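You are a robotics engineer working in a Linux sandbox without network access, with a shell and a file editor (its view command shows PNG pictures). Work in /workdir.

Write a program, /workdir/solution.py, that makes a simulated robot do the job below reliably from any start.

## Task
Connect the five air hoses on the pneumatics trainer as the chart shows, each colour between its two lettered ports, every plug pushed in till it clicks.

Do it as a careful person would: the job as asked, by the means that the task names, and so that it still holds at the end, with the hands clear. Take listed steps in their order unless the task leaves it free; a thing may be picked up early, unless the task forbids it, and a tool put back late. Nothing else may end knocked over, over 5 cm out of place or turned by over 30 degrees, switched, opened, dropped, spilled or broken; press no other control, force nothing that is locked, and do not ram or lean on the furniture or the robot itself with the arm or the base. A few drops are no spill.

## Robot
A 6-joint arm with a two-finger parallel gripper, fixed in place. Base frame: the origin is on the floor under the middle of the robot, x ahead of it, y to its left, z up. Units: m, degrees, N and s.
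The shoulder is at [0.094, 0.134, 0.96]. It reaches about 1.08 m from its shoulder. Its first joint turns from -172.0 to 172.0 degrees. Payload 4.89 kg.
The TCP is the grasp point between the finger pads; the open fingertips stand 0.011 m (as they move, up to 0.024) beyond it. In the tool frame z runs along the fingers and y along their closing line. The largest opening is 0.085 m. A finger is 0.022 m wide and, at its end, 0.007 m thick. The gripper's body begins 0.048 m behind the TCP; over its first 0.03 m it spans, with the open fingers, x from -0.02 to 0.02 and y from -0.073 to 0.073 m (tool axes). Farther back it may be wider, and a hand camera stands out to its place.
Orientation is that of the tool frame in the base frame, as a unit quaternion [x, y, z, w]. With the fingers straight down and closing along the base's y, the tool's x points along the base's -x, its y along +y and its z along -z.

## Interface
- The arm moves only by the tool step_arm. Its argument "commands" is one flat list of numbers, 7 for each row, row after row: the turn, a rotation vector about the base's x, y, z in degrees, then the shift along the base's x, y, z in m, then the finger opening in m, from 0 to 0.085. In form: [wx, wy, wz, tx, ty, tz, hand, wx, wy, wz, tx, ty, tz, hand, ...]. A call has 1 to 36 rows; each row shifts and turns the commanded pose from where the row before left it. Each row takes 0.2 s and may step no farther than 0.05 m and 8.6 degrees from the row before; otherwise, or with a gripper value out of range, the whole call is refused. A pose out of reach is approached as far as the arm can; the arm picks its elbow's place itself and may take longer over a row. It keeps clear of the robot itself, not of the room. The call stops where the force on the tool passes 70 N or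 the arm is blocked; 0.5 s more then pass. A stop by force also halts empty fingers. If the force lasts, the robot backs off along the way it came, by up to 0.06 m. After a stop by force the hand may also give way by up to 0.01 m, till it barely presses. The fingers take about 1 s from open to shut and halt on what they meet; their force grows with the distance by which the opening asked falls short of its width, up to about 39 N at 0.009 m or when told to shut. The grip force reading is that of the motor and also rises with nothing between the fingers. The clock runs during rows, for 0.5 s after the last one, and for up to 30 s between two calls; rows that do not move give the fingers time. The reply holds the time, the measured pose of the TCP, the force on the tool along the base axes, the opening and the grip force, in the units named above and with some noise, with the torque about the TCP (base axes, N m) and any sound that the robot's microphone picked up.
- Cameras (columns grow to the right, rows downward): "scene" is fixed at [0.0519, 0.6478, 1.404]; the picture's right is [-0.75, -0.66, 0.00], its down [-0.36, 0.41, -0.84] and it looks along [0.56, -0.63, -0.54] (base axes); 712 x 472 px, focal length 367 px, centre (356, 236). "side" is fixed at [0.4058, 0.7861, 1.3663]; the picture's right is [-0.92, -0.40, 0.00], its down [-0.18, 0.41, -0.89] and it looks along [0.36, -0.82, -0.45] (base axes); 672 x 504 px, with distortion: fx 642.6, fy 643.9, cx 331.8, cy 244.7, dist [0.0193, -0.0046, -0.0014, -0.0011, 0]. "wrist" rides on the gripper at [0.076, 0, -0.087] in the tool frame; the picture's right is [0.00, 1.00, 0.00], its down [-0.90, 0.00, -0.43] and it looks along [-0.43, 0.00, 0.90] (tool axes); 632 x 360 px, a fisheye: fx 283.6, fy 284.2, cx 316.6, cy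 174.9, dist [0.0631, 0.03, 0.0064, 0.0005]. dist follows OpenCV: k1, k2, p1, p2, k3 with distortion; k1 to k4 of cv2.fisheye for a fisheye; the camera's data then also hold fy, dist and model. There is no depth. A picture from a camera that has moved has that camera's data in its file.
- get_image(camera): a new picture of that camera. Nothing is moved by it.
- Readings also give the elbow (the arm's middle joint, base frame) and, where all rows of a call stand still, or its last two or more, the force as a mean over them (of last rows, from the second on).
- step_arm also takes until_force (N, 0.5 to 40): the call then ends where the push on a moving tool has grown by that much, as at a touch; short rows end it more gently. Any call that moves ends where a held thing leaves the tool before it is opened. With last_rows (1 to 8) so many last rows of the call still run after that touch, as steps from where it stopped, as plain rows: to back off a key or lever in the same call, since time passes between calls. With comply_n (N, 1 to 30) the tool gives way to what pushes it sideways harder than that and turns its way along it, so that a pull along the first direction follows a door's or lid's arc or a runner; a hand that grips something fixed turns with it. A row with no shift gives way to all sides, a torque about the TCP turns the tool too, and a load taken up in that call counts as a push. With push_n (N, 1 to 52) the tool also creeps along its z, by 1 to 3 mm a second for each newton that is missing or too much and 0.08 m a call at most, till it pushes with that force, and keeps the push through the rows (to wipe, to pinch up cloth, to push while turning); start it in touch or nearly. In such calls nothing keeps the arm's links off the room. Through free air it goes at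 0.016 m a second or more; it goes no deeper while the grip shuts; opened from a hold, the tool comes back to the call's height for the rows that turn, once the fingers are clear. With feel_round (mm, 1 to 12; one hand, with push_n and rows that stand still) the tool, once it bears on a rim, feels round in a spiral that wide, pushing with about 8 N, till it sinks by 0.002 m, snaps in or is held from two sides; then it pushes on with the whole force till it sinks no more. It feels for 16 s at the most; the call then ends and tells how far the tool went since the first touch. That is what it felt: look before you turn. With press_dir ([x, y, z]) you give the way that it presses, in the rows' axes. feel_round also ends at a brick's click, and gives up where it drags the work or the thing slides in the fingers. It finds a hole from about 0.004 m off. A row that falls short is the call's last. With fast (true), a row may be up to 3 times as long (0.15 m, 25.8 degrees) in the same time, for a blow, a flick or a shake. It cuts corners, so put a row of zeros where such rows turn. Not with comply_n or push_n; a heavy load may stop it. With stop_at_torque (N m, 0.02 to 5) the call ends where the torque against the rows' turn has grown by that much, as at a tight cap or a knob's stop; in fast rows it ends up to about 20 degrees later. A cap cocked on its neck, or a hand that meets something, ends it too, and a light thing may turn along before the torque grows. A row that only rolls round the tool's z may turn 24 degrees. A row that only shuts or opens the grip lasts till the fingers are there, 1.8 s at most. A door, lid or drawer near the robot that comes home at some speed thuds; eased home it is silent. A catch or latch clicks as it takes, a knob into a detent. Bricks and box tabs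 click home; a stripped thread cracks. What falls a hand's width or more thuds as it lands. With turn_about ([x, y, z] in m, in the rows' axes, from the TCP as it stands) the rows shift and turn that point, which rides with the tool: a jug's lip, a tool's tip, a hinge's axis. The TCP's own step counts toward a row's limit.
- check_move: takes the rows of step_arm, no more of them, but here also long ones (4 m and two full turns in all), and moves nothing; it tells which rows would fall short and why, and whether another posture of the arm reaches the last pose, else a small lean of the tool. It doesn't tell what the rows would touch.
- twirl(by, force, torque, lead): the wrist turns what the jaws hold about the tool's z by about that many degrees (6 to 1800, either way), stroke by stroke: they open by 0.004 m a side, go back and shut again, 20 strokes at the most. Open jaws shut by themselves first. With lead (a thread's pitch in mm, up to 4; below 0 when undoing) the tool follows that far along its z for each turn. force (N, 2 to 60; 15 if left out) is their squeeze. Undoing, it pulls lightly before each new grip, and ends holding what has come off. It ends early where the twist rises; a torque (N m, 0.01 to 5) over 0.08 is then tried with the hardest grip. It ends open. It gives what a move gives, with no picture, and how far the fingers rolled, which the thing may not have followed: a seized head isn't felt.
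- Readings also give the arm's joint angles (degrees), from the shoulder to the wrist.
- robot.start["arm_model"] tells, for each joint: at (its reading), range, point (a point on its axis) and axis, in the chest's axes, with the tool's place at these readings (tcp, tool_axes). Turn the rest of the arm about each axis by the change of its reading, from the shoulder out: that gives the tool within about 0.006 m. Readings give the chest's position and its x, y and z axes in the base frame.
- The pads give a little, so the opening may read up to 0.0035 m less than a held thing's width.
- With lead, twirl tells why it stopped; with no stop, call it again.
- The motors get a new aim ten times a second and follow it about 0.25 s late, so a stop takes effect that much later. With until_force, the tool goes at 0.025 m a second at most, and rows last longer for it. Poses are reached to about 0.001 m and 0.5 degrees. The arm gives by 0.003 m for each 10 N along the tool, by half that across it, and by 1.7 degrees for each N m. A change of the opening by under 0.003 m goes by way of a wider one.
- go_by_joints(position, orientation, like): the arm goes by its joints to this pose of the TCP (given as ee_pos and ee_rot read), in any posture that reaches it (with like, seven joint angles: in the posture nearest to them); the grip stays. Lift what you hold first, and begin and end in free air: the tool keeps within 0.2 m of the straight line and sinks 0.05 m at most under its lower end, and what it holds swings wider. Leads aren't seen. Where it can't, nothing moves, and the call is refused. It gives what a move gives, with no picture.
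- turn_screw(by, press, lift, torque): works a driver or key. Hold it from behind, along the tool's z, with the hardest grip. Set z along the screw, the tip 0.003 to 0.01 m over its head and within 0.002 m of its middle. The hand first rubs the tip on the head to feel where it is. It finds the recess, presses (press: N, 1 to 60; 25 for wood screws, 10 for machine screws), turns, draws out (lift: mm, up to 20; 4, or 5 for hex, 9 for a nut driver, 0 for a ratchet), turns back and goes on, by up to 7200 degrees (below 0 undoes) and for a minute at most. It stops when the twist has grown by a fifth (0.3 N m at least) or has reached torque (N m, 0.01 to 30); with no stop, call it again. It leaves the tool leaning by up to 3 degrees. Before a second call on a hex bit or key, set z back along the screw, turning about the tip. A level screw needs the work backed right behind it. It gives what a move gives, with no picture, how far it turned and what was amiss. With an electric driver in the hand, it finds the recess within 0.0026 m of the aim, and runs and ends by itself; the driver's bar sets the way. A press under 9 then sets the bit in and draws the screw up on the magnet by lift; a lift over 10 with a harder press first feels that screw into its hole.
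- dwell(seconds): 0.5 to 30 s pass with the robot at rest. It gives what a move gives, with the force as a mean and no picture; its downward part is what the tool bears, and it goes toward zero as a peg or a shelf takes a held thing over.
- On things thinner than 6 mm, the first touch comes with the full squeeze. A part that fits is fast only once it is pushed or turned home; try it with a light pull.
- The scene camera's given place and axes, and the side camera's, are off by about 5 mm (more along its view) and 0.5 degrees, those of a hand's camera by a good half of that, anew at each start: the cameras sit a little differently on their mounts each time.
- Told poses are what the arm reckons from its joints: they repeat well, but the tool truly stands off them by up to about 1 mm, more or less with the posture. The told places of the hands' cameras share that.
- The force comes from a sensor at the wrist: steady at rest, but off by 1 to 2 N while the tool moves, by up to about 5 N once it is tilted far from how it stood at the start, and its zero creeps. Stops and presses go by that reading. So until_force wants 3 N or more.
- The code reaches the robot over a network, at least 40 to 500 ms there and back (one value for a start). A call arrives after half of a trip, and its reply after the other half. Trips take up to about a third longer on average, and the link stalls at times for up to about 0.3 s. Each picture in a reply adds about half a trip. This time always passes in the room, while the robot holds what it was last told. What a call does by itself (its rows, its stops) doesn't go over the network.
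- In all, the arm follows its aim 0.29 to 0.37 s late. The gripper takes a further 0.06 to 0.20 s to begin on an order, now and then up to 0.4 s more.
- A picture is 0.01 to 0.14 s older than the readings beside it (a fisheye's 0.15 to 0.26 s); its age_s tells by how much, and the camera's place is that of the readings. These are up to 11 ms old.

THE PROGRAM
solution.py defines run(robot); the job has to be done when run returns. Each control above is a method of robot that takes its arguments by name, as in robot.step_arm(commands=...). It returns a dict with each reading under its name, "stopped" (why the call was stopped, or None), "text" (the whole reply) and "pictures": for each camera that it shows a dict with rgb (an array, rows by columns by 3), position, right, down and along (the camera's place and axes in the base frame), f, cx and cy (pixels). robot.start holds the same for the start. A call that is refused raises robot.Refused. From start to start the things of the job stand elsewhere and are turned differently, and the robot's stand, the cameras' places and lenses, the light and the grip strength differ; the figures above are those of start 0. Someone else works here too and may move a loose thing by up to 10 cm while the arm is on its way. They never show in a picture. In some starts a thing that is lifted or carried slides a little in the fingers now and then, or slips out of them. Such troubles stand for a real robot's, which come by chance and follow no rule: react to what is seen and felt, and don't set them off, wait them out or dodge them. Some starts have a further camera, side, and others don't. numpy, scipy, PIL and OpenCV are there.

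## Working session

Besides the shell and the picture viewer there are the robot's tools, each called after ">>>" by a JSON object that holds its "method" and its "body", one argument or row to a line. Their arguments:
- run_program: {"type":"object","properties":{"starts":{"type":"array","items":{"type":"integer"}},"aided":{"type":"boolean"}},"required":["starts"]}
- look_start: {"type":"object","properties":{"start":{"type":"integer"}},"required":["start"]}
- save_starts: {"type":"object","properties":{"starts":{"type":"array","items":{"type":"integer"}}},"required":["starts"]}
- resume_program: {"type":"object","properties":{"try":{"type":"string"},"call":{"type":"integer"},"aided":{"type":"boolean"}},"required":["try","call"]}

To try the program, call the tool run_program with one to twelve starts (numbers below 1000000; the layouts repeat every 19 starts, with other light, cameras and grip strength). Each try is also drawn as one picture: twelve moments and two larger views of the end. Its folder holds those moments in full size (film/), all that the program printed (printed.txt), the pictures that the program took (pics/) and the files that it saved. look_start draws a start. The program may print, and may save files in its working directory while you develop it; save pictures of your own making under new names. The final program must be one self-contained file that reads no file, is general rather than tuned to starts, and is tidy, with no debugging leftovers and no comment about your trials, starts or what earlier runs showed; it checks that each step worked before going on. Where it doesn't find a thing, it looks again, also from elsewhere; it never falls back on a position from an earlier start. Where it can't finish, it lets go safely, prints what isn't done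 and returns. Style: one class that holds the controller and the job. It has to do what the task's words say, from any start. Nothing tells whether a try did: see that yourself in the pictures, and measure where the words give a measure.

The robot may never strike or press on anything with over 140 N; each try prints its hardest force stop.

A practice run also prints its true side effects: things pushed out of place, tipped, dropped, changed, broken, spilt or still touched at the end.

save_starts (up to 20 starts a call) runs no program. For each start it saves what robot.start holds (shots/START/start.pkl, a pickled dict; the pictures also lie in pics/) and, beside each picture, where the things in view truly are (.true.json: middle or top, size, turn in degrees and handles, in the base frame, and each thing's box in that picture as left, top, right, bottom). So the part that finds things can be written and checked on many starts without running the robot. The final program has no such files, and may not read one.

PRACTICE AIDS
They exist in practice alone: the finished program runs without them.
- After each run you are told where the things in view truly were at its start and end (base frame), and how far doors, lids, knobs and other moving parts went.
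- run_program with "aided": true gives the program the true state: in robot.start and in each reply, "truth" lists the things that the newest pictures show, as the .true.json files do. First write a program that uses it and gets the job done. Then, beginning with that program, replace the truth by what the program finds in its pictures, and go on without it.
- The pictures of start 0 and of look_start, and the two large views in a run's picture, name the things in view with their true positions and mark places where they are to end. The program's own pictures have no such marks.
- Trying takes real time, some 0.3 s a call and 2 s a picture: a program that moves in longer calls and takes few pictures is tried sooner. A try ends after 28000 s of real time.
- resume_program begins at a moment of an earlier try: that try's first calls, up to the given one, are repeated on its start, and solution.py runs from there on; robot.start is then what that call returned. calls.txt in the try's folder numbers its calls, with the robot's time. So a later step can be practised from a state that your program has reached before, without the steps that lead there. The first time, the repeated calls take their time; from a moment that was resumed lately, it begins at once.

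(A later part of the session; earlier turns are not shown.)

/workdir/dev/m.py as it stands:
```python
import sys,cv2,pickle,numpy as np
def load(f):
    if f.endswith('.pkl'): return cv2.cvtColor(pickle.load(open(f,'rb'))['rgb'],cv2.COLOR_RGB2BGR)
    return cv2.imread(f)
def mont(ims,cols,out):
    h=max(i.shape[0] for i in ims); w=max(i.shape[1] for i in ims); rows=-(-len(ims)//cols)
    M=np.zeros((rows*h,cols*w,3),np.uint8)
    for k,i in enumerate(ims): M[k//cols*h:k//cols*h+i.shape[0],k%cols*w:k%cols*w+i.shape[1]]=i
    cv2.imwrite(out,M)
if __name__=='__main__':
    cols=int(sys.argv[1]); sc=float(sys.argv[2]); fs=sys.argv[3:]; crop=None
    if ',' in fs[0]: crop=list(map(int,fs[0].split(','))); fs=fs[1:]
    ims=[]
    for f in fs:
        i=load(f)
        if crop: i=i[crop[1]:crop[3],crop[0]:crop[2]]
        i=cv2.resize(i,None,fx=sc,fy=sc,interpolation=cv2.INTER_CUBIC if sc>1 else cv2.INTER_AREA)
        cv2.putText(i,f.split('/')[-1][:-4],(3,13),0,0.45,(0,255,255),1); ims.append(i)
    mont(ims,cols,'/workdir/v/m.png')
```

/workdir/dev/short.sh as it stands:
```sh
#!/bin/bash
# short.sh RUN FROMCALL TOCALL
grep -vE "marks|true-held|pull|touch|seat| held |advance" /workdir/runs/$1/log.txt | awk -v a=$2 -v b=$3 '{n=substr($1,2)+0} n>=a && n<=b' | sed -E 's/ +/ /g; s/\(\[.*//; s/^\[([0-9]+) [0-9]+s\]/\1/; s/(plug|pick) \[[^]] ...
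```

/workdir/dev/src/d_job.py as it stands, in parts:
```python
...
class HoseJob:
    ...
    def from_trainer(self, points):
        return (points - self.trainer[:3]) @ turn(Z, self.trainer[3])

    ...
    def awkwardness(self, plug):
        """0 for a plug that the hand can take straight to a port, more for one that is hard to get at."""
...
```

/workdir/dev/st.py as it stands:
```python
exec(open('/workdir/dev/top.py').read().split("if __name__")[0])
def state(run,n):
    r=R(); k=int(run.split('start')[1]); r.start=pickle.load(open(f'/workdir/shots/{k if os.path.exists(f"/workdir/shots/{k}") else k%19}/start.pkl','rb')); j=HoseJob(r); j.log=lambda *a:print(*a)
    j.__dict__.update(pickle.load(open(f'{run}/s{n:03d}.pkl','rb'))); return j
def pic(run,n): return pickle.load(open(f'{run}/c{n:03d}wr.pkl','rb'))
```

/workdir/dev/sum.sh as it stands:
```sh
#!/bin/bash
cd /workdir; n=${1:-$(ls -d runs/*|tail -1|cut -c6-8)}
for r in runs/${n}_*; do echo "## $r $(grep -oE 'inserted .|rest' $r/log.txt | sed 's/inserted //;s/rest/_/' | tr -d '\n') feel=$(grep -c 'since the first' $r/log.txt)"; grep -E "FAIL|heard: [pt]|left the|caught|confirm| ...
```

>>> {"method": "run_program", "body": {
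  "starts": [112,113,114,115,116,117,118,120,122,124,127,128]
}}

```text
start 112: the program ran to its end; ended at 1470 s after 669 calls; force stops 0; side effects: none; picture: runs/019_start112/film.png
truly, at the start (base frame, m): red air hose middle [0.797, -0.282, 0.853]; red hose plug middle [0.701, -0.262, 0.856], turned -177.0 degrees; red hose plug middle [0.7, -0.302, 0.856], turned 158.0 degrees; yellow air hose middle [0.695, 0.33, 0.853]; yellow hose plug middle [0.598, 0.35, 0.856], turned 177.0 degrees; yellow hose plug middle [0.598, 0.31, 0.856], turned 171.0 degrees; blue air hose middle [0.656, -0.397, 0.853]; blue hose plug middle [0.581, -0.334, 0.856], turned 151.0 degrees; blue hose plug middle [0.562, -0.369, 0.856], turned 173.0 degrees; green air hose middle [0.762, 0.378, 0.853]; green hose plug middle [0.684, 0.437, 0.856], turned 166.0 degrees; green hose plug middle [0.673, 0.413, 0.856], turned 107.0 degrees; orange air hose middle [0.661, 0.256, 0.853]; orange hose plug middle [0.564, 0.272, 0.856], turned -176.0 degrees; orange hose plug middle [0.565, 0.232, 0.856], turned 177.0 degrees
truly, at the end (base frame, m): red air hose middle [0.667, 0.194, 0.954]; red hose plug middle [0.588, 0.156, 0.921], turned -87.0 degrees; red hose plug middle [0.693, 0.158, 0.921], turned -27.0 degrees; yellow air hose middle [0.636, 0.029, 0.949]; yellow hose plug middle [0.6, -0.019, 0.921], turned -55.0 degrees; yellow hose plug middle [0.592, 0.105, 0.921], turned -29.0 degrees; blue air hose middle [0.635, 0.038, 0.957]; blue hose plug middle [0.604, -0.068, 0.922], turned -70.0 degrees; blue hose plug middle [0.697, 0.102, 0.921], turned 38.0 degrees; green air hose middle [0.647, -0.021, 0.947]; green hose plug middle [0.704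, -0.002, 0.922], turned -144.0 degrees; green hose plug middle [0.607, -0.118, 0.921], turned 4.0 degrees; orange air hose middle [0.691, -0.166, 0.936]; orange hose plug middle [0.61, -0.169, 0.921], turned -171.0 degrees; orange hose plug middle [0.713, -0.132, 0.921], turned 50.0 degrees; pneumatics trainer middle [0.645, -0.011, 0.879], turned -86.0 degrees
Setback: the plug did not click into port E
All five hoses are connected.
filled 10 fails 1 real 1781

start 113: the program ran to its end; ended at 1481 s after 608 calls; force stops 0; side effects: none; picture: runs/019_start113/film.png
truly, at the start (base frame, m): red air hose middle [0.934, -0.153, 0.853]; red hose plug middle [0.835, -0.147, 0.856], turned -168.0 degrees; red hose plug middle [0.841, -0.186, 0.856], turned 166.0 degrees; yellow air hose middle [0.968, 0.428, 0.854]; yellow hose plug middle [0.873, 0.457, 0.856], turned -113.0 degrees; yellow hose plug middle [0.871, 0.417, 0.857], turned -5.0 degrees; blue air hose middle [0.84, -0.263, 0.853]; blue hose plug middle [0.743, -0.275, 0.856], turned -161.0 degrees; blue hose plug middle [0.756, -0.313, 0.856], turned -140.0 degrees; green air hose middle [0.892, 0.548, 0.853]; green hose plug middle [0.795, 0.566, 0.856], turned 171.0 degrees; green hose plug middle [0.796, 0.526, 0.856], turned 168.0 degrees; orange air hose middle [0.89, 0.416, 0.853]; orange hose plug middle [0.792, 0.427, 0.856], turned -157.0 degrees; orange hose plug middle [0.796, 0.388, 0.856], turned 161.0 degrees
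truly, at the end (base frame, m): red air hose middle [0.863, 0.291, 0.94]; red hose plug middle [0.789, 0.266, 0.922], turned -77.0 degrees; red hose plug middle [0.894, 0.259, 0.921], turned -30.0 degrees; yellow air hose middle [0.83, 0.148, 0.968]; yellow hose plug middle [0.786, 0.091, 0.921], turned -61.0 degrees; yellow hose plug middle [0.788, 0.215, 0.921], turned -2.0 degrees; blue air hose middle [0.837, 0.144, 0.951]; blue hose plug middle [0.785, 0.041, 0.922], turned -62.0 degrees; blue hose plug middle [0.893, 0.203, 0.922], turned -29.0 degrees; green air hose middle [0.825, 0.04, 0.942]; green hose plug middle [0.891, 0.099, 0.922], turned -90.0 degrees; green hose plug middle [0.783, -0.009, 0.921], turned -17.0 degrees; orange air hose middle [0.85, -0.049, 1.007]; orange hose plug middle [0.887, -0.032, 0.922], turned 73.0 degrees; orange hose plug middle [0.783, -0.059, 0.921], turned 74.0 degrees; pneumatics trainer middle [0.831, 0.095, 0.879], turned -91.0 degrees
Setback: it slipped out of the fingers
All five hoses are connected.
filled 10 fails 1 real 1810

start 114: the program ran to its end; ended at 1289 s after 572 calls; force stops 0; side effects: none; picture: runs/019_start114/film.png
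truly, at the start (base frame, m): red air hose middle [0.888, -0.385, 0.853]; red hose plug middle [0.813, -0.322, 0.856], turned -16.0 degrees; red hose plug middle [0.794, -0.357, 0.856], turned 130.0 degrees; yellow air hose middle [0.883, 0.214, 0.853]; yellow hose plug middle [0.812, 0.278, 0.856], turned 147.0 degrees; yellow hose plug middle [0.792, 0.254, 0.856], turned 133.0 degrees; blue air hose middle [0.857, -0.5, 0.853]; blue hose plug middle [0.773, -0.449, 0.856], turned 123.0 degrees; blue hose plug middle [0.761, -0.487, 0.856], turned 176.0 degrees; green air hose middle [0.888, 0.321, 0.853]; green hose plug middle [0.799, 0.369, 0.856], turned 165.0 degrees; green hose plug middle [0.794, 0.331, 0.856], turned 101.0 degrees; orange air hose middle [0.772, 0.227, 0.853]; orange hose plug middle [0.684, 0.276, 0.856], turned 131.0 degrees; orange hose plug middle [0.676, 0.237, 0.856], turned 173.0 degrees
truly, at the end (base frame, m): red air hose middle [0.744, 0.079, 0.925]; red hose plug middle [0.676, 0.102, 0.922], turned -159.0 degrees; red hose plug middle [0.781, 0.106, 0.921], turned -25.0 degrees; yellow air hose middle [0.661, -0.039, 0.935]; yellow hose plug middle [0.691, -0.072, 0.921], turned -86.0 degrees; yellow hose plug middle [0.68, 0.052, 0.922], turned 165.0 degrees; blue air hose middle [0.75, -0.036, 0.983]; blue hose plug middle [0.785, 0.051, 0.921], turned 35.0 degrees; blue hose plug middle [0.696, -0.122, 0.921], turned 111.0 degrees; green air hose middle [0.74, -0.076, 0.948]; green hose plug middle [0.795, -0.053, 0.921], turned -144.0 degrees; green hose plug middle [0.7, -0.171, 0.921], turned 34.0 degrees; orange air hose middle [0.789, -0.232, 0.94]; orange hose plug middle [0.806, -0.182, 0.921], turned 49.0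 degrees; orange hose plug middle [0.704, -0.222, 0.921], turned 80.0 degrees; pneumatics trainer middle [0.735, -0.063, 0.879], turned -85.0 degrees
All five hoses are connected.
filled 10 fails 0 real 1557

start 115: the program ran to its end; ended at 1667 s after 728 calls; force stops 0; side effects: none; picture: runs/019_start115/film.png
truly, at the start (base frame, m): red air hose middle [0.938, -0.164, 0.853]; red hose plug middle [0.84, -0.154, 0.856], turned -171.0 degrees; red hose plug middle [0.843, -0.193, 0.856], turned 163.0 degrees; yellow air hose middle [0.783, 0.478, 0.859]; yellow hose plug middle [0.684, 0.481, 0.856], turned 8.0 degrees; yellow hose plug middle [0.693, 0.442, 0.856], turned -150.0 degrees; blue air hose middle [0.838, -0.304, 0.853]; blue hose plug middle [0.741, -0.291, 0.856], turned -176.0 degrees; blue hose plug middle [0.744, -0.331, 0.856], turned -155.0 degrees; green air hose middle [0.874, 0.469, 0.853]; green hose plug middle [0.784, 0.509, 0.856], turned 98.0 degrees; green hose plug middle [0.775, 0.47, 0.856], turned 157.0 degrees; orange air hose middle [0.793, 0.368, 0.853]; orange hose plug middle [0.695, 0.381, 0.856], turned -174.0 degrees; orange hose plug middle [0.698, 0.341, 0.856], turned 179.0 degrees
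truly, at the end (base frame, m): red air hose middle [0.846, 0.297, 0.942]; red hose plug middle [0.868, 0.256, 0.921], turned 147.0 degrees; red hose plug middle [0.763, 0.269, 0.921], turned 102.0 degrees; yellow air hose middle [0.794, 0.142, 0.947]; yellow hose plug middle [0.751, 0.094, 0.922], turned -65.0 degrees; yellow hose plug middle [0.76, 0.219, 0.921], turned -35.0 degrees; blue air hose middle [0.799, 0.146, 0.949]; blue hose plug middle [0.863, 0.201, 0.921], turned -4.0 degrees; blue hose plug middle [0.746, 0.045, 0.921], turned 131.0 degrees; green air hose middle [0.806, 0.065, 0.938]; green hose plug middle [0.855, 0.096, 0.921], turned 146.0 degrees; green hose plug middle [0.742, -0.005, 0.921], turned -10.0 degrees; orange air hose middle [0.822, -0.069, 0.99]; orange hose plug middle [0.845, -0.033, 0.921], turned 37.0 degrees; orange hose plug middle [0.739, -0.055, 0.921], turned 70.0 degrees; pneumatics trainer middle [0.795, 0.096, 0.879], turned -94.0 degrees
Setback: the plug did not click into port B
All five hoses are connected.
filled 10 fails 1 real 2047

start 116: the program ran to its end; ended at 1164 s after 479 calls; force stops 0; side effects: none; picture: runs/019_start116/film.png
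truly, at the start (base frame, m): red air hose middle [0.695, -0.308, 0.853]; red hose plug middle [0.596, -0.313, 0.856], turned -159.0 degrees; red hose plug middle [0.607, -0.351, 0.856], turned -168.0 degrees; yellow air hose middle [0.851, 0.326, 0.853]; yellow hose plug middle [0.756, 0.352, 0.856], turned 180.0 degrees; yellow hose plug middle [0.754, 0.312, 0.857], turned 176.0 degrees; blue air hose middle [0.759, -0.416, 0.853]; blue hose plug middle [0.67, -0.373, 0.856], turned 166.0 degrees; blue hose plug middle [0.661, -0.412, 0.856], turned -173.0 degrees; green air hose middle [0.681, 0.304, 0.854]; green hose plug middle [0.592, 0.343, 0.856], turned -148.0 degrees; green hose plug middle [0.584, 0.303, 0.856], turned 119.0 degrees; orange air hose middle [0.709, 0.24, 0.853]; orange hose plug middle [0.611, 0.254, 0.856], turned 176.0 degrees; orange hose plug middle [0.614, 0.214, 0.856], turned 177.0 degrees
truly, at the end (base frame, m): red air hose middle [0.748, 0.14, 0.936]; red hose plug middle [0.772, 0.101, 0.921], turned 146.0 degrees; red hose plug middle [0.668, 0.112, 0.921], turned 99.0 degrees; yellow air hose middle [0.703, -0.007, 0.968]; yellow hose plug middle [0.656, -0.062, 0.921], turned -64.0 degrees; yellow hose plug middle [0.665, 0.062, 0.921], turned -6.0 degrees; blue air hose middle [0.699, -0.011, 0.96]; blue hose plug middle [0.653, -0.112, 0.922], turned -77.0 degrees; blue hose plug middle [0.768, 0.046, 0.921], turned -2.0 degrees; green air hose middle [0.736, -0.127, 0.947]; green hose plug middle [0.65, -0.162, 0.921], turned -4.0 degrees; green hose plug middle [0.762, -0.059, 0.921], turned 25.0 degrees; orange air hose middle [0.734, -0.235, 0.967]; orange hose plug middle [0.753, -0.189, 0.921], turned 39.0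 degrees; orange hose plug middle [0.647, -0.212, 0.921], turned 71.0 degrees; pneumatics trainer middle [0.701, -0.06, 0.879], turned -94.0 degrees
All five hoses are connected.
filled 10 fails 0 real 1281

start 117: the program ran to its end; ended at 1600 s after 658 calls; force stops 0; side effects: none; picture: runs/019_start117/film.png
truly, at the start (base frame, m): red air hose middle [0.741, -0.347, 0.853]; red hose plug middle [0.645, -0.324, 0.856], turned -79.0 degrees; red hose plug middle [0.644, -0.364, 0.856], turned 156.0 degrees; yellow air hose middle [0.841, 0.315, 0.853]; yellow hose plug middle [0.748, 0.349, 0.856], turned 174.0 degrees; yellow hose plug middle [0.743, 0.311, 0.856], turned 180.0 degrees; blue air hose middle [0.807, -0.413, 0.853]; blue hose plug middle [0.712, -0.434, 0.856], turned -156.0 degrees; blue hose plug middle [0.728, -0.471, 0.856], turned -134.0 degrees; green air hose middle [0.734, 0.278, 0.853]; green hose plug middle [0.659, 0.341, 0.856], turned 167.0 degrees; green hose plug middle [0.64, 0.306, 0.856], turned 139.0 degrees; orange air hose middle [0.833, 0.233, 0.853]; orange hose plug middle [0.736, 0.219, 0.856], turned 86.0 degrees; orange hose plug middle [0.75, 0.181, 0.856], turned -166.0 degrees; pneumatics trainer middle [0.688, -0.07, 0.879], turned -90.0 degrees
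truly, at the end (base frame, m): red air hose middle [0.731, -0.62, 0.856]; red hose plug middle [0.683, -0.76, 0.857], turned 61.0 degrees; red hose plug middle [0.646, -0.518, 0.859], turned -87.0 degrees; yellow air hose middle [0.684, -0.017, 0.972]; yellow hose plug middle [0.643, -0.075, 0.921], turned -74.0 degrees; yellow hose plug middle [0.643, 0.05, 0.921], turned 1.0 degrees; blue air hose middle [0.695, -0.033, 0.986]; blue hose plug middle [0.748, 0.04, 0.921], turned 1.0 degrees; blue hose plug middle [0.643, -0.125, 0.921], turned 105.0 degrees; green air hose middle [0.686, -0.078, 0.956]; green hose plug middle [0.748, -0.064, 0.922], turned -120.0 degrees; green hose plug middle [0.643, -0.174, 0.921], turned 0.0 degrees; orange air hose middle [0.708, -0.208, 1.008]; orange hose plug middle [0.748, -0.195, 0.922], turned 63.0 degrees; orange hose plug middle [0.643, -0.225, 0.921], turned 77.0 degrees; pneumatics trainer middle [0.688, -0.07, 0.879], turned -90.0 degrees
Setback: its plugs cannot be gripped
Setback: its plugs cannot be gripped
Setback: its plugs cannot be gripped
Setback: its plugs cannot be gripped
Setback: its plugs cannot be gripped
Setback: its plugs cannot be gripped
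Setback: its plugs cannot be gripped
Setback: its plugs cannot be gripped
Setback: its plugs cannot be gripped
Setback: its plugs cannot be gripped
Setback: its plugs cannot be gripped
Setback: its plugs cannot be gripped
Setback: its plugs cannot be gripped
Setback: its plugs cannot be gripped
Setback: its plugs cannot be gripped
Setback: its plugs cannot be gripped
Setback: its plugs cannot be gripped
Setback: its plugs cannot be gripped
Setback: its plugs cannot be gripped
Setback: its plugs cannot be gripped
Not done: no plug in A, E
filled 8 fails 20 real 1967

start 118: the program ran to its end; ended at 1727 s after 733 calls; force stops 0; side effects: none; picture: runs/019_start118/film.png
truly, at the start (base frame, m): red air hose middle [0.835, -0.254, 0.853]; red hose plug middle [0.735, -0.254, 0.856], turned -174.0 degrees; red hose plug middle [0.746, -0.292, 0.856], turned -161.0 degrees; yellow air hose middle [0.957, 0.315, 0.853]; yellow hose plug middle [0.863, 0.347, 0.856], turned 174.0 degrees; yellow hose plug middle [0.858, 0.307, 0.856], turned 167.0 degrees; blue air hose middle [0.922, -0.406, 0.853]; blue hose plug middle [0.841, -0.35, 0.856], turned 157.0 degrees; blue hose plug middle [0.826, -0.387, 0.856], turned 178.0 degrees; green air hose middle [0.954, 0.397, 0.853]; green hose plug middle [0.866, 0.441, 0.856], turned 155.0 degrees; green hose plug middle [0.856, 0.402, 0.856], turned 152.0 degrees; orange air hose middle [0.883, 0.269, 0.853]; orange hose plug middle [0.786, 0.287, 0.856], turned -177.0 degrees; orange hose plug middle [0.787, 0.247, 0.856], turned 175.0 degrees; pneumatics trainer middle [0.786, -0.006, 0.879], turned -95.0 degrees
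truly, at the end (base frame, m): red air hose middle [0.841, 0.19, 0.945]; red hose plug middle [0.756, 0.167, 0.921], turned -80.0 degrees; red hose plug middle [0.86, 0.153, 0.922], turned -35.0 degrees; yellow air hose middle [0.786, 0.053, 0.977]; yellow hose plug middle [0.752, 0.117, 0.921], turned 176.0 degrees; yellow hose plug middle [0.741, -0.007, 0.921], turned 85.0 degrees; blue air hose middle [0.791, 0.039, 0.945]; blue hose plug middle [0.737, -0.057, 0.921], turned -79.0 degrees; blue hose plug middle [0.856, 0.098, 0.921], turned -4.0 degrees; green air hose middle [0.799, -0.038, 0.933]; green hose plug middle [0.847, -0.007, 0.921], turned -155.0 degrees; green hose plug middle [0.733, -0.107, 0.922], turned -58.0 degrees; orange air hose middle [0.777, -0.112, 0.992]; orange hose plug middle [0.835, -0.136, 0.921], turned 99.0 degrees; orange hose plug middle [0.729, -0.157, 0.921], turned 70.0 degrees; pneumatics trainer middle [0.786, -0.006, 0.879], turned -95.0 degrees
All five hoses are connected.
filled 10 fails 0 real 1989

start 120: the program ran to its end; ended at 1624 s after 709 calls; force stops 0; side effects: none; picture: runs/019_start120/film.png
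truly, at the start (base frame, m): red air hose middle [0.851, -0.239, 0.853]; red hose plug middle [0.756, -0.212, 0.856], turned 179.0 degrees; red hose plug middle [0.754, -0.252, 0.856], turned 154.0 degrees; yellow air hose middle [0.845, 0.38, 0.853]; yellow hose plug middle [0.748, 0.4, 0.856], turned 179.0 degrees; yellow hose plug middle [0.748, 0.36, 0.856], turned 175.0 degrees; blue air hose middle [0.783, -0.288, 0.853]; blue hose plug middle [0.689, -0.26, 0.856], turned 175.0 degrees; blue hose plug middle [0.686, -0.3, 0.856], turned -164.0 degrees; green air hose middle [0.876, 0.483, 0.853]; green hose plug middle [0.777, 0.5, 0.856], turned 144.0 degrees; green hose plug middle [0.794, 0.464, 0.856], turned -80.0 degrees; orange air hose middle [0.794, 0.282, 0.853]; orange hose plug middle [0.7, 0.313, 0.856], turned 175.0 degrees; orange hose plug middle [0.696, 0.273, 0.856], turned 168.0 degrees; pneumatics trainer middle [0.794, 0.03, 0.879], turned -92.0 degrees
truly, at the end (base frame, m): red air hose middle [0.808, 0.179, 1.001]; red hose plug middle [0.861, 0.192, 0.921], turned -33.0 degrees; red hose plug middle [0.756, 0.202, 0.922], turned 105.0 degrees; yellow air hose middle [0.757, 0.062, 0.939]; yellow hose plug middle [0.755, 0.151, 0.921], turned 114.0 degrees; yellow hose plug middle [0.75, 0.027, 0.921], turned 149.0 degrees; blue air hose middle [0.8, 0.076, 0.944]; blue hose plug middle [0.859, 0.137, 0.921], turned -19.0 degrees; blue hose plug middle [0.747, -0.023, 0.921], turned 132.0 degrees; green air hose middle [0.829, -0.045, 0.975]; green hose plug middle [0.855, 0.033, 0.921], turned -94.0 degrees; green hose plug middle [0.745, -0.073, 0.921], turned -31.0 degrees; orange air hose middle [0.828, -0.137, 0.987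]; orange hose plug middle [0.849, -0.097, 0.921], turned 52.0 degrees; orange hose plug middle [0.743, -0.123, 0.921], turned 73.0 degrees; pneumatics trainer middle [0.794, 0.03, 0.879], turned -92.0 degrees
All five hoses are connected.
filled 10 fails 0 real 1897

start 122: the program ran to its end; ended at 1445 s after 630 calls; force stops 0; side effects: none; picture: runs/019_start122/film.png
truly, at the start (base frame, m): red air hose middle [0.917, -0.324, 0.853]; red hose plug middle [0.821, -0.303, 0.856], turned -177.0 degrees; red hose plug middle [0.82, -0.343, 0.856], turned 157.0 degrees; yellow air hose middle [0.895, 0.279, 0.853]; yellow hose plug middle [0.798, 0.3, 0.856], turned 179.0 degrees; yellow hose plug middle [0.798, 0.26, 0.856], turned 175.0 degrees; blue air hose middle [0.913, -0.497, 0.853]; blue hose plug middle [0.845, -0.426, 0.856], turned 145.0 degrees; blue hose plug middle [0.822, -0.459, 0.856], turned 166.0 degrees; green air hose middle [0.976, 0.376, 0.853]; green hose plug middle [0.876, 0.392, 0.856], turned 135.0 degrees; green hose plug middle [0.887, 0.354, 0.856], turned -149.0 degrees; orange air hose middle [0.895, 0.209, 0.853]; orange hose plug middle [0.798, 0.23, 0.856], turned 179.0 degrees; orange hose plug middle [0.798, 0.19, 0.856], turned 175.0 degrees
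truly, at the end (base frame, m): red air hose middle [0.853, 0.103, 1.003]; red hose plug middle [0.901, 0.108, 0.921], turned -24.0 degrees; red hose plug middle [0.795, 0.108, 0.922], turned 108.0 degrees; yellow air hose middle [0.845, -0.007, 0.968]; yellow hose plug middle [0.805, -0.067, 0.921], turned -57.0 degrees; yellow hose plug middle [0.799, 0.058, 0.921], turned 3.0 degrees; blue air hose middle [0.846, -0.011, 0.96]; blue hose plug middle [0.808, -0.116, 0.922], turned -91.0 degrees; blue hose plug middle [0.904, 0.053, 0.921], turned 5.0 degrees; green air hose middle [0.874, -0.096, 0.927]; green hose plug middle [0.909, -0.052, 0.921], turned 154.0 degrees; green hose plug middle [0.81, -0.166, 0.921], turned -176.0 degrees; orange air hose middle [0.893, -0.22, 0.937]; orange hose plug middle [0.812, -0.217, 0.922], turned -146.0 degrees; orange hose plug middle [0.916, -0.181, 0.921], turned 47.0 degrees; pneumatics trainer middle [0.85, -0.06, 0.879], turned -87.0 degrees
All five hoses are connected.
filled 10 fails 0 real 1721

start 124: the program ran to its end; ended at 1589 s after 653 calls; force stops 0; side effects: none; picture: runs/019_start124/film.png
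truly, at the start (base frame, m): red air hose middle [0.764, -0.182, 0.853]; red hose plug middle [0.668, -0.16, 0.856], turned -178.0 degrees; red hose plug middle [0.667, -0.2, 0.856], turned 156.0 degrees; yellow air hose middle [0.795, 0.429, 0.853]; yellow hose plug middle [0.698, 0.45, 0.856], turned 179.0 degrees; yellow hose plug middle [0.698, 0.41, 0.856], turned 175.0 degrees; blue air hose middle [0.848, -0.289, 0.853]; blue hose plug middle [0.75, -0.293, 0.856], turned -166.0 degrees; blue hose plug middle [0.76, -0.332, 0.856], turned -145.0 degrees; green air hose middle [0.841, 0.511, 0.853]; green hose plug middle [0.744, 0.523, 0.856], turned 173.0 degrees; green hose plug middle [0.747, 0.483, 0.856], turned 171.0 degrees; orange air hose middle [0.895, 0.384, 0.853]; orange hose plug middle [0.797, 0.384, 0.856], turned -167.0 degrees; orange hose plug middle [0.805, 0.345, 0.856], turned -174.0 degrees
truly, at the end (base frame, m): red air hose middle [0.801, 0.295, 0.938]; red hose plug middle [0.827, 0.256, 0.921], turned 150.0 degrees; red hose plug middle [0.722, 0.263, 0.921], turned 103.0 degrees; yellow air hose middle [0.763, 0.144, 0.963]; yellow hose plug middle [0.719, 0.088, 0.922], turned -60.0 degrees; yellow hose plug middle [0.721, 0.212, 0.921], turned -1.0 degrees; blue air hose middle [0.772, 0.128, 0.981]; blue hose plug middle [0.826, 0.201, 0.921], turned 1.0 degrees; blue hose plug middle [0.719, 0.038, 0.921], turned 106.0 degrees; green air hose middle [0.799, 0.04, 0.933]; green hose plug middle [0.719, -0.012, 0.921], turned 0.0 degrees; green hose plug middle [0.825, 0.096, 0.921], turned 29.0 degrees; orange air hose middle [0.802, -0.083, 0.945]; orange hose plug middle [0.823, -0.034, 0.922], turned 15.0 degrees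; orange hose plug middle [0.718, -0.062, 0.921], turned 74.0 degrees; pneumatics trainer middle [0.765, 0.092, 0.879], turned -91.0 degrees
truly, parts that move: lid stopper turns from 0 (shut) to 80 (open) degrees: 0 at the start, 0 to 0 on the way, 0 at the end
All five hoses are connected.
filled 10 fails 0 real 1857

start 127: the program ran to its end; ended at 2128 s after 822 calls; force stops 0; side effects: none; picture: runs/019_start127/film.png
truly, at the start (base frame, m): red air hose middle [0.946, -0.202, 0.853]; red hose plug middle [0.846, -0.198, 0.856], turned -176.0 degrees; red hose plug middle [0.857, -0.236, 0.856], turned -156.0 degrees; yellow air hose middle [0.845, 0.379, 0.853]; yellow hose plug middle [0.748, 0.4, 0.856], turned 179.0 degrees; yellow hose plug middle [0.748, 0.36, 0.856], turned 175.0 degrees; blue air hose middle [0.87, -0.336, 0.853]; blue hose plug middle [0.789, -0.28, 0.856], turned 157.0 degrees; blue hose plug middle [0.774, -0.317, 0.856], turned 178.0 degrees; green air hose middle [0.832, 0.466, 0.853]; green hose plug middle [0.74, 0.499, 0.856], turned 161.0 degrees; green hose plug middle [0.734, 0.459, 0.856], turned 159.0 degrees; orange air hose middle [0.877, 0.294, 0.853]; orange hose plug middle [0.783, 0.325, 0.856], turned 175.0 degrees; orange hose plug middle [0.779, 0.286, 0.856], turned 168.0 degrees
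truly, at the end (base frame, m): red air hose middle [0.835, 0.245, 0.948]; red hose plug middle [0.751, 0.213, 0.921], turned -74.0 degrees; red hose plug middle [0.856, 0.211, 0.921], turned -28.0 degrees; yellow air hose middle [0.748, 0.079, 0.936]; yellow hose plug middle [0.753, 0.163, 0.921], turned 1.0 degrees; yellow hose plug middle [0.757, 0.038, 0.922], turned 122.0 degrees; blue air hose middle [0.807, 0.058, 0.942]; blue hose plug middle [0.758, -0.012, 0.921], turned -15.0 degrees; blue hose plug middle [0.858, 0.156, 0.921], turned -178.0 degrees; green air hose middle [0.839, -0.03, 0.965]; green hose plug middle [0.76, -0.062, 0.921], turned -177.0 degrees; green hose plug middle [0.862, 0.052, 0.921], turned -3.0 degrees; orange air hose middle [0.828, -0.084, 1.005]; orange hose plug middle [0.865, -0.078, 0.921], turned 45.0 degrees; orange hose plug middle [0.762, -0.112, 0.921], turned 73.0 degrees; pneumatics trainer middle [0.802, 0.045, 0.879], turned -88.0 degrees
Setback: the fingers met something beside the plug
Setback: the fingers met something beside the plug
Setback: the fingers met something beside the plug
Setback: the fingers met something beside the plug
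Setback: the fingers met something beside the plug
All five hoses are connected.
filled 10 fails 5 real 2428

start 128: the program ran to its end; ended at 1507 s after 641 calls; force stops 0; side effects: none; picture: runs/019_start128/film.png
truly, at the start (base frame, m): red air hose middle [0.844, -0.375, 0.853]; red hose plug middle [0.746, -0.37, 0.856], turned -167.0 degrees; red hose plug middle [0.752, -0.409, 0.857], turned -170.0 degrees; yellow air hose middle [0.795, 0.23, 0.853]; yellow hose plug middle [0.698, 0.25, 0.856], turned 179.0 degrees; yellow hose plug middle [0.698, 0.21, 0.856], turned 175.0 degrees; blue air hose middle [0.754, -0.429, 0.853]; blue hose plug middle [0.666, -0.387, 0.856], turned 116.0 degrees; blue hose plug middle [0.678, -0.425, 0.856], turned -85.0 degrees; green air hose middle [0.754, 0.299, 0.853]; green hose plug middle [0.671, 0.352, 0.856], turned 148.0 degrees; green hose plug middle [0.657, 0.314, 0.856], turned 146.0 degrees; orange air hose middle [0.798, 0.151, 0.853]; orange hose plug middle [0.702, 0.173, 0.856], turned -179.0 degrees; orange hose plug middle [0.701, 0.133, 0.856], turned 173.0 degrees; pneumatics trainer middle [0.74, -0.109, 0.879], turned -94.0 degrees
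truly, at the end (base frame, m): red air hose middle [0.793, 0.081, 0.985]; red hose plug middle [0.708, 0.064, 0.921], turned -80.0 degrees; red hose plug middle [0.813, 0.05, 0.922], turned -34.0 degrees; yellow air hose middle [0.662, -0.067, 0.944]; yellow hose plug middle [0.704, 0.014, 0.921], turned -5.0 degrees; yellow hose plug middle [0.694, -0.111, 0.921], turned 172.0 degrees; blue air hose middle [0.747, -0.071, 0.961]; blue hose plug middle [0.691, -0.16, 0.921], turned -75.0 degrees; blue hose plug middle [0.808, -0.005, 0.922], turned -31.0 degrees; green air hose middle [0.772, -0.17, 0.935]; green hose plug middle [0.687, -0.21, 0.921], turned -3.0 degrees; green hose plug middle [0.8, -0.109, 0.922], turned 25.0 degrees; orange air hose middle [0.77, -0.284, 0.969]; orange hose plug middle [0.79, -0.238, 0.921], turned 40.0 degrees; orange hose plug middle [0.683, -0.26, 0.921], turned 70.0 degrees; pneumatics trainer middle [0.74, -0.109, 0.879], turned -94.0 degrees
All five hoses are connected.
filled 10 fails 0 real 1766
```

```bash
cd /workdir && cp -r dev/src dev/src_019; dev/sum.sh 019 | grep -vE "inspect|confirm|cannot be gr"; dev/short.sh 019_start117 0 440 | grep -vE "pushed|pick" | (head -6; echo ...; tail -5); r=runs/019_start117; n=$(grep -m1 FAIL $r/log.txt | cut -c2-4); python3 dev/m.py 3 0.7 $(ls $r/c*.pkl | awk -v n=$n '{k=substr($0,length($0)-8,3)+0} k>n-9 && k<=n+1')
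```

```text
## runs/019_start112 __JC__BHDKFGA_E feel=6
[623 1352s] !!! FAIL advance the plug did not click into port E
## runs/019_start113 __JC_B_H_DKFGA_E feel=1
[294 703s]    > ['stopped in row 7: the held thing left the tool; the commanded pose is '] [1.3, -1.3, 0.2]
[294 706s] !!! FAIL advance it slipped out of the fingers
## runs/019_start114 _JC__BHDK_FG_AE feel=1
## runs/019_start115 _JC__B_HDK_FG_AE feel=5
[294 624s] !!! FAIL advance the plug did not click into port B
## runs/019_start116 _JC_B_HDKFGAE feel=0
## runs/019_start117 _JCBHDKFG feel=0
## runs/019_start118 __JC_B__H__DK__FGA_E feel=1
## runs/019_start120 ____J__C_B_HDK_FGAE feel=3
## runs/019_start122 __JC_BH_DK_FGAE feel=1
## runs/019_start124 __JC__BH___DKFGAE feel=1
## runs/019_start127 _____J__BH_DKFG_A_E_C feel=0
[241 595s] !!! FAIL advance the fingers met something beside the plug
[253 633s] !!! FAIL advance the fingers met something beside the plug
[265 672s] !!! FAIL advance the fingers met something beside the plug
[277 712s] !!! FAIL advance the fingers met something beside the plug
[766 1973s] !!! FAIL advance the fingers met something beside the plug
## runs/019_start128 _JC__B__H__DKFGAE feel=0
19 survey [ 0.687 -0.070 0.850 0.047] [-0.000 0.001 0.004 -0.001 -0.002 -0.005] {'red': ['E', 'A'], 'yellow': ['F', 'G'], 'blue': 
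35 aside red
39 plug [-0.999 0.032 -0. ] 1.08 local [-0.045 -0.294 0.006] 
39 plug [-0.999 0.031 -0. ] 1.07 local [-0.044 -0.254 0.006] 
46 rest [-0.04 -0.415 0.006] [-0.000 1. 0. ]
67 plug [-0.877 0.479 -0. ] 1.08 local [-0.048 0.376 0.006] 
...
```

View /workdir/v/m.png

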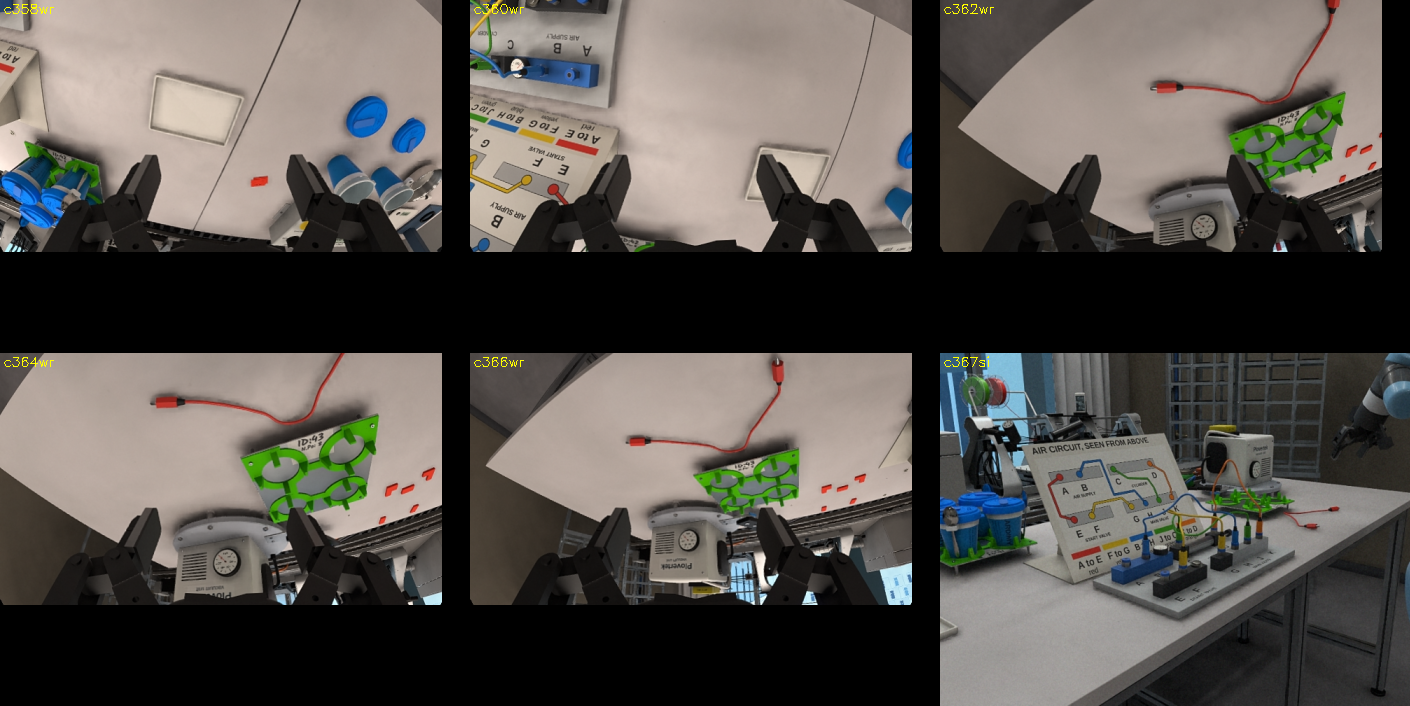

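```bash
cd /workdir && ls runs/019_start117/s*.pkl | xargs -n1 basename | head -14 | tr '\n' ' '; dev/short.sh 019_start117 350 385; cat > /tmp/a.py <<'E'
exec(open('/workdir/dev/st.py').read())
run='runs/019_start117'
for f in sorted(glob.glob(run+'/s*.pkl'))[1:12]:
    n=int(f[-7:-4]); j=state(run,n)
    print(n,[(j.from_trainer(p.centre),p.axis,round(p.score,2),j.awkwardness(p)) for p in j.whereabouts['red']])
E
python3 /tmp/a.py | sed 's/array//g; s/np.float..//g; s/ \+/ /g'
```

```text
s019.pkl s055.pkl s095.pkl s123.pkl s173.pkl s202.pkl s251.pkl s278.pkl s324.pkl s352.pkl s367.pkl s382.pkl s397.pkl s412.pkl 351 inserted G
366 plug [-0.443 -0.896 0. ] 1.07 local [-0.007 -0.69 0.006] 
381 plug [-0.444 -0.895 0. ] 1.06 local [-0.008 -0.69 0.006] 
55 [(([-0.04 , -0.415, 0.006]), ([-0.001, 1. , 0. ]), (0.06), 1)]
95 [(([-0.008, -0.69 , 0.008]), ([-0.447, -0.894, 0.03 ]), (1.06), 4), (([-0.042, -0.448, 0.006]), ([-0.985, 0.043, 0.165]), (1.0), 4)]
123 [(([-0.043, -0.448, 0.008]), ([-0.986, 0.04 , 0.165]), (1.07), 2), (([-0.008, -0.69 , 0.008]), ([-0.447, -0.894, 0.03 ]), (1.06), 4)]
173 [(([-0.006, -0.691, 0.005]), ([-0.458, -0.887, 0.056]), (1.09), 4), (([-0.043, -0.449, 0.008]), ([-0.987, 0.038, 0.156]), (1.06), 2)]
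202 [(([-0.006, -0.691, 0.005]), ([-0.458, -0.887, 0.056]), (1.09), 4), (([-0.043, -0.449, 0.008]), ([-0.987, 0.038, 0.156]), (1.06), 2)]
251 [(([-0.007, -0.691, 0.005]), ([-0.444, -0.896, 0.026]), (1.06), 4), (([-0.042, -0.449, 0.006]), ([-0.986, 0.044, 0.164]), (1.0), 4)]
278 [(([-0.043, -0.448, 0.009]), ([-0.999, -0.054, -0. ]), (1.05), 1), (([-0.007, -0.691, 0.005]), ([-0.444, -0.896, 0.026]), (1.06), 4)]
324 [(([-0.007, -0.691, 0.006]), ([-0.434, -0.901, 0.008]), (1.07), 4), (([-0.042, -0.448, 0.007]), ([-0.985, 0.038, 0.17 ]), (0.99), 4)]
352 [(([-0.007, -0.691, 0.006]), ([-0.434, -0.901, 0.008]), (1.07), 4), (([-0.042, -0.448, 0.007]), ([-0.985, 0.038, 0.17 ]), (0.99), 4)]
367 [(([-0.007, -0.69 , 0.006]), ([-0.443, -0.896, 0. ]), (1.07), 4), (([-0.042, -0.448, 0.007]), ([-0.985, 0.038, 0.17 ]), (0.99), 4)]
382 [(([-0.008, -0.69 , 0.006]), ([-0.445, -0.896, 0. ]), (1.06), 4), (([-0.042, -0.448, 0.007]), ([-0.985, 0.038, 0.17 ]), (0.99), 4)]xargs: basename: terminated by signal 13
```

```bash
cd /workdir && dev/short.sh 019_start127 20 330 | grep -v pushed; grep -E "pushed|touch|marks|since|inserted|FAIL|held|pick|plug " runs/019_start112/log.txt | awk '{n=substr($1,2)+0} n>=570' | sed -E 's/ +/ /g; s/array//g' | cut -c1-150
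```

```text
35 aside blue
39 plug [-0.919 0.392 0. ] 1.09 local [-0.04 -0.36 0.006] 
39 plug [-0.922 0.387 0. ] 1.09 local [-0.023 -0.323 0.006] 
39 pick [0. 1. 0. 0.003 0.005] lead 0.0 0.03 pinch 0.0
46 rest [-0.04 -0.29 0.006] [-0.031 0.999 0. ]
62 aside blue
68 plug [-0.408 -0.912 -0. ] 1.06 local [-0.019 -0.56 0.006] 
68 pick [15. 1. 0. 0.003 0.005] lead 0.0 0.03 pinch 0.0
75 rest [-0.04 -0.59 0.006] [ 0.031 -0.999 0. ]
96 plug [-0.99 0.140 0. ] 1.09 local [-0.054 0.416 0.006] 
96 plug [-0.989 0.142 -0. ] 1.09 local [-0.047 0.456 0.006] 
96 pick [0. 1. 0. 0.003 0.005] lead 0.0 0.03 pinch 0.0
103 rest [ 0. -0.315 0.006] [-0.031 0.999 0. ]
132 plug [-0.937 0.288 0.195] 1.1 local [-0.015 -0.325 0.01 ] 
132 pick [0. 1. 0. 0.003 0.005] lead 0.0 0.03 pinch 0.0
138 rest [0. 0.29 0.006] [ 0.031 -0.999 0. ]
167 plug [-0.982 -0.185 -0. ] 1.08 local [-0.006 0.301 0.006] 
169 pick [-25. 1. 0. 0. 0.005] lead 0.065 0.02 pinch 0.0
174 rest [-0.08 -0.39 0.006] [-0.204 0.978 0. ]
205 plug [-0.099 -0.995 -0. ] 1.05 local [-0.034 -0.654 0.006] 
205 pick [45. 1. 0. 0.005 0.005] lead 0.0 0.03 pinch 0.0
212 tail J [-0.009 -0.306 0.006]
232 inserted J
239 plug [-0.835 -0.432 -0.339] 1.0 local [-0.053 -0.221 0.008] 
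239 pick [0. 1. 0. 0. 0.005] lead 0.037 0.01 pinch 0.0
248 plug [-0.854 -0.449 -0.262 ] 1.05 local [-0.055 -0.222 0.008] 
250 pick [-25. 1. 0. 0. 0.004] lead 0.037 0.02 pinch 0.0
260 plug [-0.851 -0.447 -0.271] 1.05 local [-0.055 -0.222 0.008] 
262 pick [0. 1. 0. 0. 0.005] lead 0.051 0.01 pinch 0.0
272 plug [-0.855 -0.452 -0.254 ] 1.06 local [-0.055 -0.222 0.008] 
274 pick [25. 1. 0. 0. 0.005] lead 0.037 0.015 pinch 0.0
296 aside yellow
300 plug [-0.993 0.115 0. ] 1.09 local [-0.044 0.316 0.006] 
300 plug [-0.990 0.137 0. ] 1.09 local [-0.04 0.357 0.006] 
300 pick [0. 1. 0. 0.003 0.005] lead 0.0 0.03 pinch 0.0
307 rest [-0.08 0.29 0.006] [-0.142 -0.989 0. ]
323 aside orange
327 plug [-0.993 0.115 0. ] 1.1 local [-0.009 0.281 0.006] 
327 plug [-0.993 0.114 -0. ] 1.09 local [-0.015 0.242 0.006] 
[570 1246s] pushed [-0.0069 0.0003 -0.0109] [-3.6 -1.7 16.6] 0
[581 1262s] marks [([-0.8, -1.1, -0.5]), ([-0.6, -1. , -0.3])]
[583 1268s] touch 0.0022 [-0.6 0.1 1.6]
[585 1269s] > ['the tool went since the first touch: [-0.0066, -0.0002, -0.0091]', 'stopped in row 10: it sank and bears again, or is held from two si
[587 1280s] pushed [-0.0072 0. -0.0112] [-3.4 -2.6 16. ] 0
[597 1296s] marks [([-0.8, -1.1, -0.4]), ([-1. , -1.4, -0.7])]
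[599 1302s] touch 0.0021 [ 0.2 -0.4 0.8]
[601 1303s] > ['the tool went since the first touch: [-0.0068, 0.0008, -0.009]', 'stopped in row 10: it sank and bears again, or is held from two side
[603 1314s] pushed [-0.0071 0.0013 -0.011 ] [-1.8 0.4 15.4] 0
[613 1330s] marks [([-0.9, -1.4, -0.7]), ([-0.9, -1.2, -0.5])]
[615 1335s] touch 0.002 [-0.6 0.6 2.3]
[617 1336s] > ['the tool went since the first touch: [-0.0064, -0.0003, -0.0091]', 'stopped in row 10: it sank and bears again, or is held from two si
[619 1347s] pushed [-0.0069 -0.0001 -0.0111] [-3.1 -1.9 17.6] 0
[623 1352s] !!! FAIL advance the plug did not click into port E
[640 1413s] plug [0.6348 0.3378 0.859 ] [-0.7263 0.6357 -0.2615] 1.1 local [0.014 0.348 0.009] 
[640 1413s] pick [0.6348 0.3378 0.859 ] [45. 1. 0. 0.0055 0.0055] lead 0.0 0.03 pinch 0.0
[646 1425s] held [-0.0029 0. 0.0235] 0.0147 45.1
[652 1438s] marks [([-0.9, -0.8, -0.6]), ([-1. , -1.1, -0.8])]
[654 1444s] touch 0.0068 [ 0. -0.1 1.5]
[655 1447s] pushed [ 0. -0.0009 -0.0117] [ 0.4 -3. 15.8] 1
[662 1462s] inserted E
```

```bash
cd /workdir && grep -E "pushed|touch|marks|since|inserted|FAIL|held|pick|plug " runs/019_start115/log.txt | awk '{n=substr($1,2)+0} n>=235 && n<=360' | sed -E 's/ +/ /g; s/array//g' | cut -c1-150; cat dev/push.py; dev/short.sh 019_start113 270 335
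```

```text
[236 503s] > ['the tool went since the first touch: [-0.0063, 0.0009, -0.0083]', 'stopped in row 10: it sank and bears again, or is held from two side
[238 513s] pushed [-0.0061 0.0004 -0.0091] [-3.8 -0.7 19.5] 0
[249 531s] marks [([ 0.6, -1.3, -0.9]), ([ 0.1, -1.7, -1.5])]
[251 536s] touch 0.0007 [ 0. -0.5 1.2]
[253 538s] > ['the tool went since the first touch: [-0.0064, -0.0002, -0.0086]', 'stopped in row 10: it sank and bears again, or is held from two sid
[255 548s] pushed [-0.0063 -0.0005 -0.0094] [-3.5 -0.7 19.6] 0
[266 566s] marks [([ 0.1, -1.7, -1.4]), ([ 0.3, -1.4, -1.2])]
[268 571s] touch 0.0007 [1. 0.5 0.9]
[270 572s] > ['the tool went since the first touch: [-0.006, -0.0011, -0.0083]', 'stopped in row 10: it sank and bears again, or is held from two side
[272 583s] pushed [-0.0062 -0.0011 -0.0092] [-2.9 -0.5 19.4] 0
[283 600s] marks [([ 0.1, -1.6, -1.4]), ([ 0.3, -1.5, -1.2])]
[285 606s] touch 0.001 [-0.7 -0.4 2.7]
[287 607s] > ['the tool went since the first touch: [-0.0061, -0.0021, -0.0086]', 'stopped in row 10: it sank and bears again, or is held from two sid
[289 618s] pushed [-0.0067 -0.0024 -0.0092] [-0.9 -0.1 19.3] 0
[294 624s] !!! FAIL advance the plug did not click into port B
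[331 717s] plug [ 0.7563 -0.1923 0.8593] [-0.5467 0.7761 -0.3142] 1.07 local [-0.017 -0.29 0.009] 
[331 717s] pick [ 0.7563 -0.1923 0.8593] [45. 1. 0. 0.0055 0.0055] lead 0.0 0.03 pinch 0.0
[337 730s] held [-0.0031 0. 0.0245] 0.015 35.3
[347 761s] marks [([0.4, 0.9, 0.9]), ([-0.1, 0.4, 0.4])]
[349 768s] touch 0.0054 [ 0.2 -0.2 0.8]
[350 771s] pushed [-0.0002 0.0004 -0.0102] [-0.9 -0.7 18.2] 1
[360 789s] inserted B
import re,glob,sys,numpy as np
v=lambda s:np.array(s.replace(',',' ').split(),float)
for f in sorted(glob.glob(f'/workdir/runs/{sys.argv[1]}*/log.txt')):
    row=[];feel=None
    for l in open(f):
        b=re.findall(r'\[([^][]*)\]',l)
        if 'first touch' in l: feel=v(b[1])*1000
        if '] touch' in l: t=float(l.split()[3])*1000
        if '] pushed' in l:
            p=v(b[1])*1000; F=v(b[2]); row.append(f"{t:.1f}"+(f"(f{np.hypot(*feel[:2]):.1f})" if feel is not None else '')+f">{-p[2]:.0f}"+('' if l.split()[-1]!='0' else '!noclick')+(f"/{np.hypot(*F[:2]):.0f}N" if np.hypot(*F[:2])>5 else '')); feel=None
    print(f.split('start')[1][:-8],' '.join(row))
271 pushed [-0.000 -0.000 -0.009] [-2.3 0.5 17.1] 1
279 inserted B
286 plug [-0.549 0.805 -0.222] 1.07 local [0.037 0.266 0.011] 
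286 pick [15. 1. 0. 0.011 0.005] lead 0.0 0.03 pinch 0.0
292 rest [-0.075 0.29 0.006] [-0.582 0.812 0. ]
304 plug [-0.782 0.596 -0.178] 1.07 local [-0.01 0.256 0.01 ] 
304 pick [30. 1. 0. 0.005 0.005] lead 0.0 0.021 pinch 0.03
319 pushed [-0.000 0.000 -0.011] [-1.1 1.1 17.9] 1
326 inserted H
```

```bash
cd /workdir && for a in "112 535 572" "115 205 238"; do set -- $a; grep -E "pushed|touch|marks|since|inserted|FAIL|held|pick|plug |pull" runs/019_start$1/log.txt | awk -v a=$2 -v b=$3 '{n=substr($1,2)+0} n>=a && n<=b' | sed -E 's/ +/ /g; s/array//g' | cut -c1-130; done; ls runs/019_start112/c5[4-6]* runs/019_start115/c2[1-3]* | xargs -n1 basename | tr '\n' ' '
```

```text
[536 1169s] marks [([-0.2, -0.5, -0.5]), ([-0.3, -0.5, -0.6])]
[538 1175s] touch 0.0061 [0.8 0.4 1. ]
[539 1178s] pushed [ 0.0002 -0.0003 -0.0107] [ 1.8 -2.6 17.4] 1
[542 1181s] pull [ 2. -1.8 -2.8] 0.0107
[546 1193s] inserted A
[551 1200s] plug [0.6562 0.3168 0.8561] [-0.6516 0.7585 0. ] 1.07 local [0.034 0.325 0.006] 
[551 1200s] pick [0.6562 0.3168 0.8561] [45. 1. 0. 0.0055 0.0055] lead 0.0 0.03 pinch 0.0
[558 1215s] held [-0.0035 0. 0.0233] 0.0147 44.7
[564 1229s] marks [([-1.1, -1.2, -0.5]), ([-0.7, -0.9, -0.2])]
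[566 1234s] touch 0.0025 [0.2 0.9 2. ]
[568 1235s] > ['the tool went since the first touch: [-0.0067, 0.0, -0.0088]', 'stopped in row 10: it sank and bears again, or is 
[570 1246s] pushed [-0.0069 0.0003 -0.0109] [-3.6 -1.7 16.6] 0
[215 450s] plug [ 0.7443 -0.3302 0.8565] [-0.9929 -0.119 0. ] 1.1 local [-0.018 -0.429 0.006] 
[215 450s] plug [ 0.7414 -0.2906 0.8565] [-0.9974 -0.0727 0. ] 1.09 local [-0.024 -0.389 0.006] 
[215 450s] pick [ 0.7414 -0.2906 0.8565] [35. 1. 0. 0.0055 0.0055] lead 0.0 0.03 pinch 0.0
[222 464s] held [-0.0014 0. 0.0239] 0.015 35.7
[232 496s] marks [([ 0.4, -1.5, -1.2]), ([ 0.3, -1.5, -1.2])]
[234 502s] touch 0.0009 [ 0.6 -0.5 1.7]
[236 503s] > ['the tool went since the first touch: [-0.0063, 0.0009, -0.0083]', 'stopped in row 10: it sank and bears again, or i
[238 513s] pushed [-0.0061 0.0004 -0.0091] [-3.8 -0.7 19.5] 0
c547si.pkl c549wr.pkl c551wr.pkl c553wr.pkl c561wr.pkl c564wr.pkl c211wr.pkl c213wr.pkl c215wr.pkl c217wr.pkl c225wr.pkl c229wr.pkl c232wr.pkl 
```

```bash
cd /workdir && a=runs/019_start112; b=runs/019_start115; python3 dev/m.py 4 2.6 256,110,376,280 $a/c553wr.pkl $a/c561wr.pkl $a/c564wr.pkl $a/c652wr.pkl $b/c225wr.pkl $b/c229wr.pkl $b/c232wr.pkl $b/c347wr.pkl; cp v/m.png v/m1.png;  python3 dev/m.py 2 1 $a/c62[34]s?.pkl $b/c29[45]s?.pkl
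```

```text
(no output)
```

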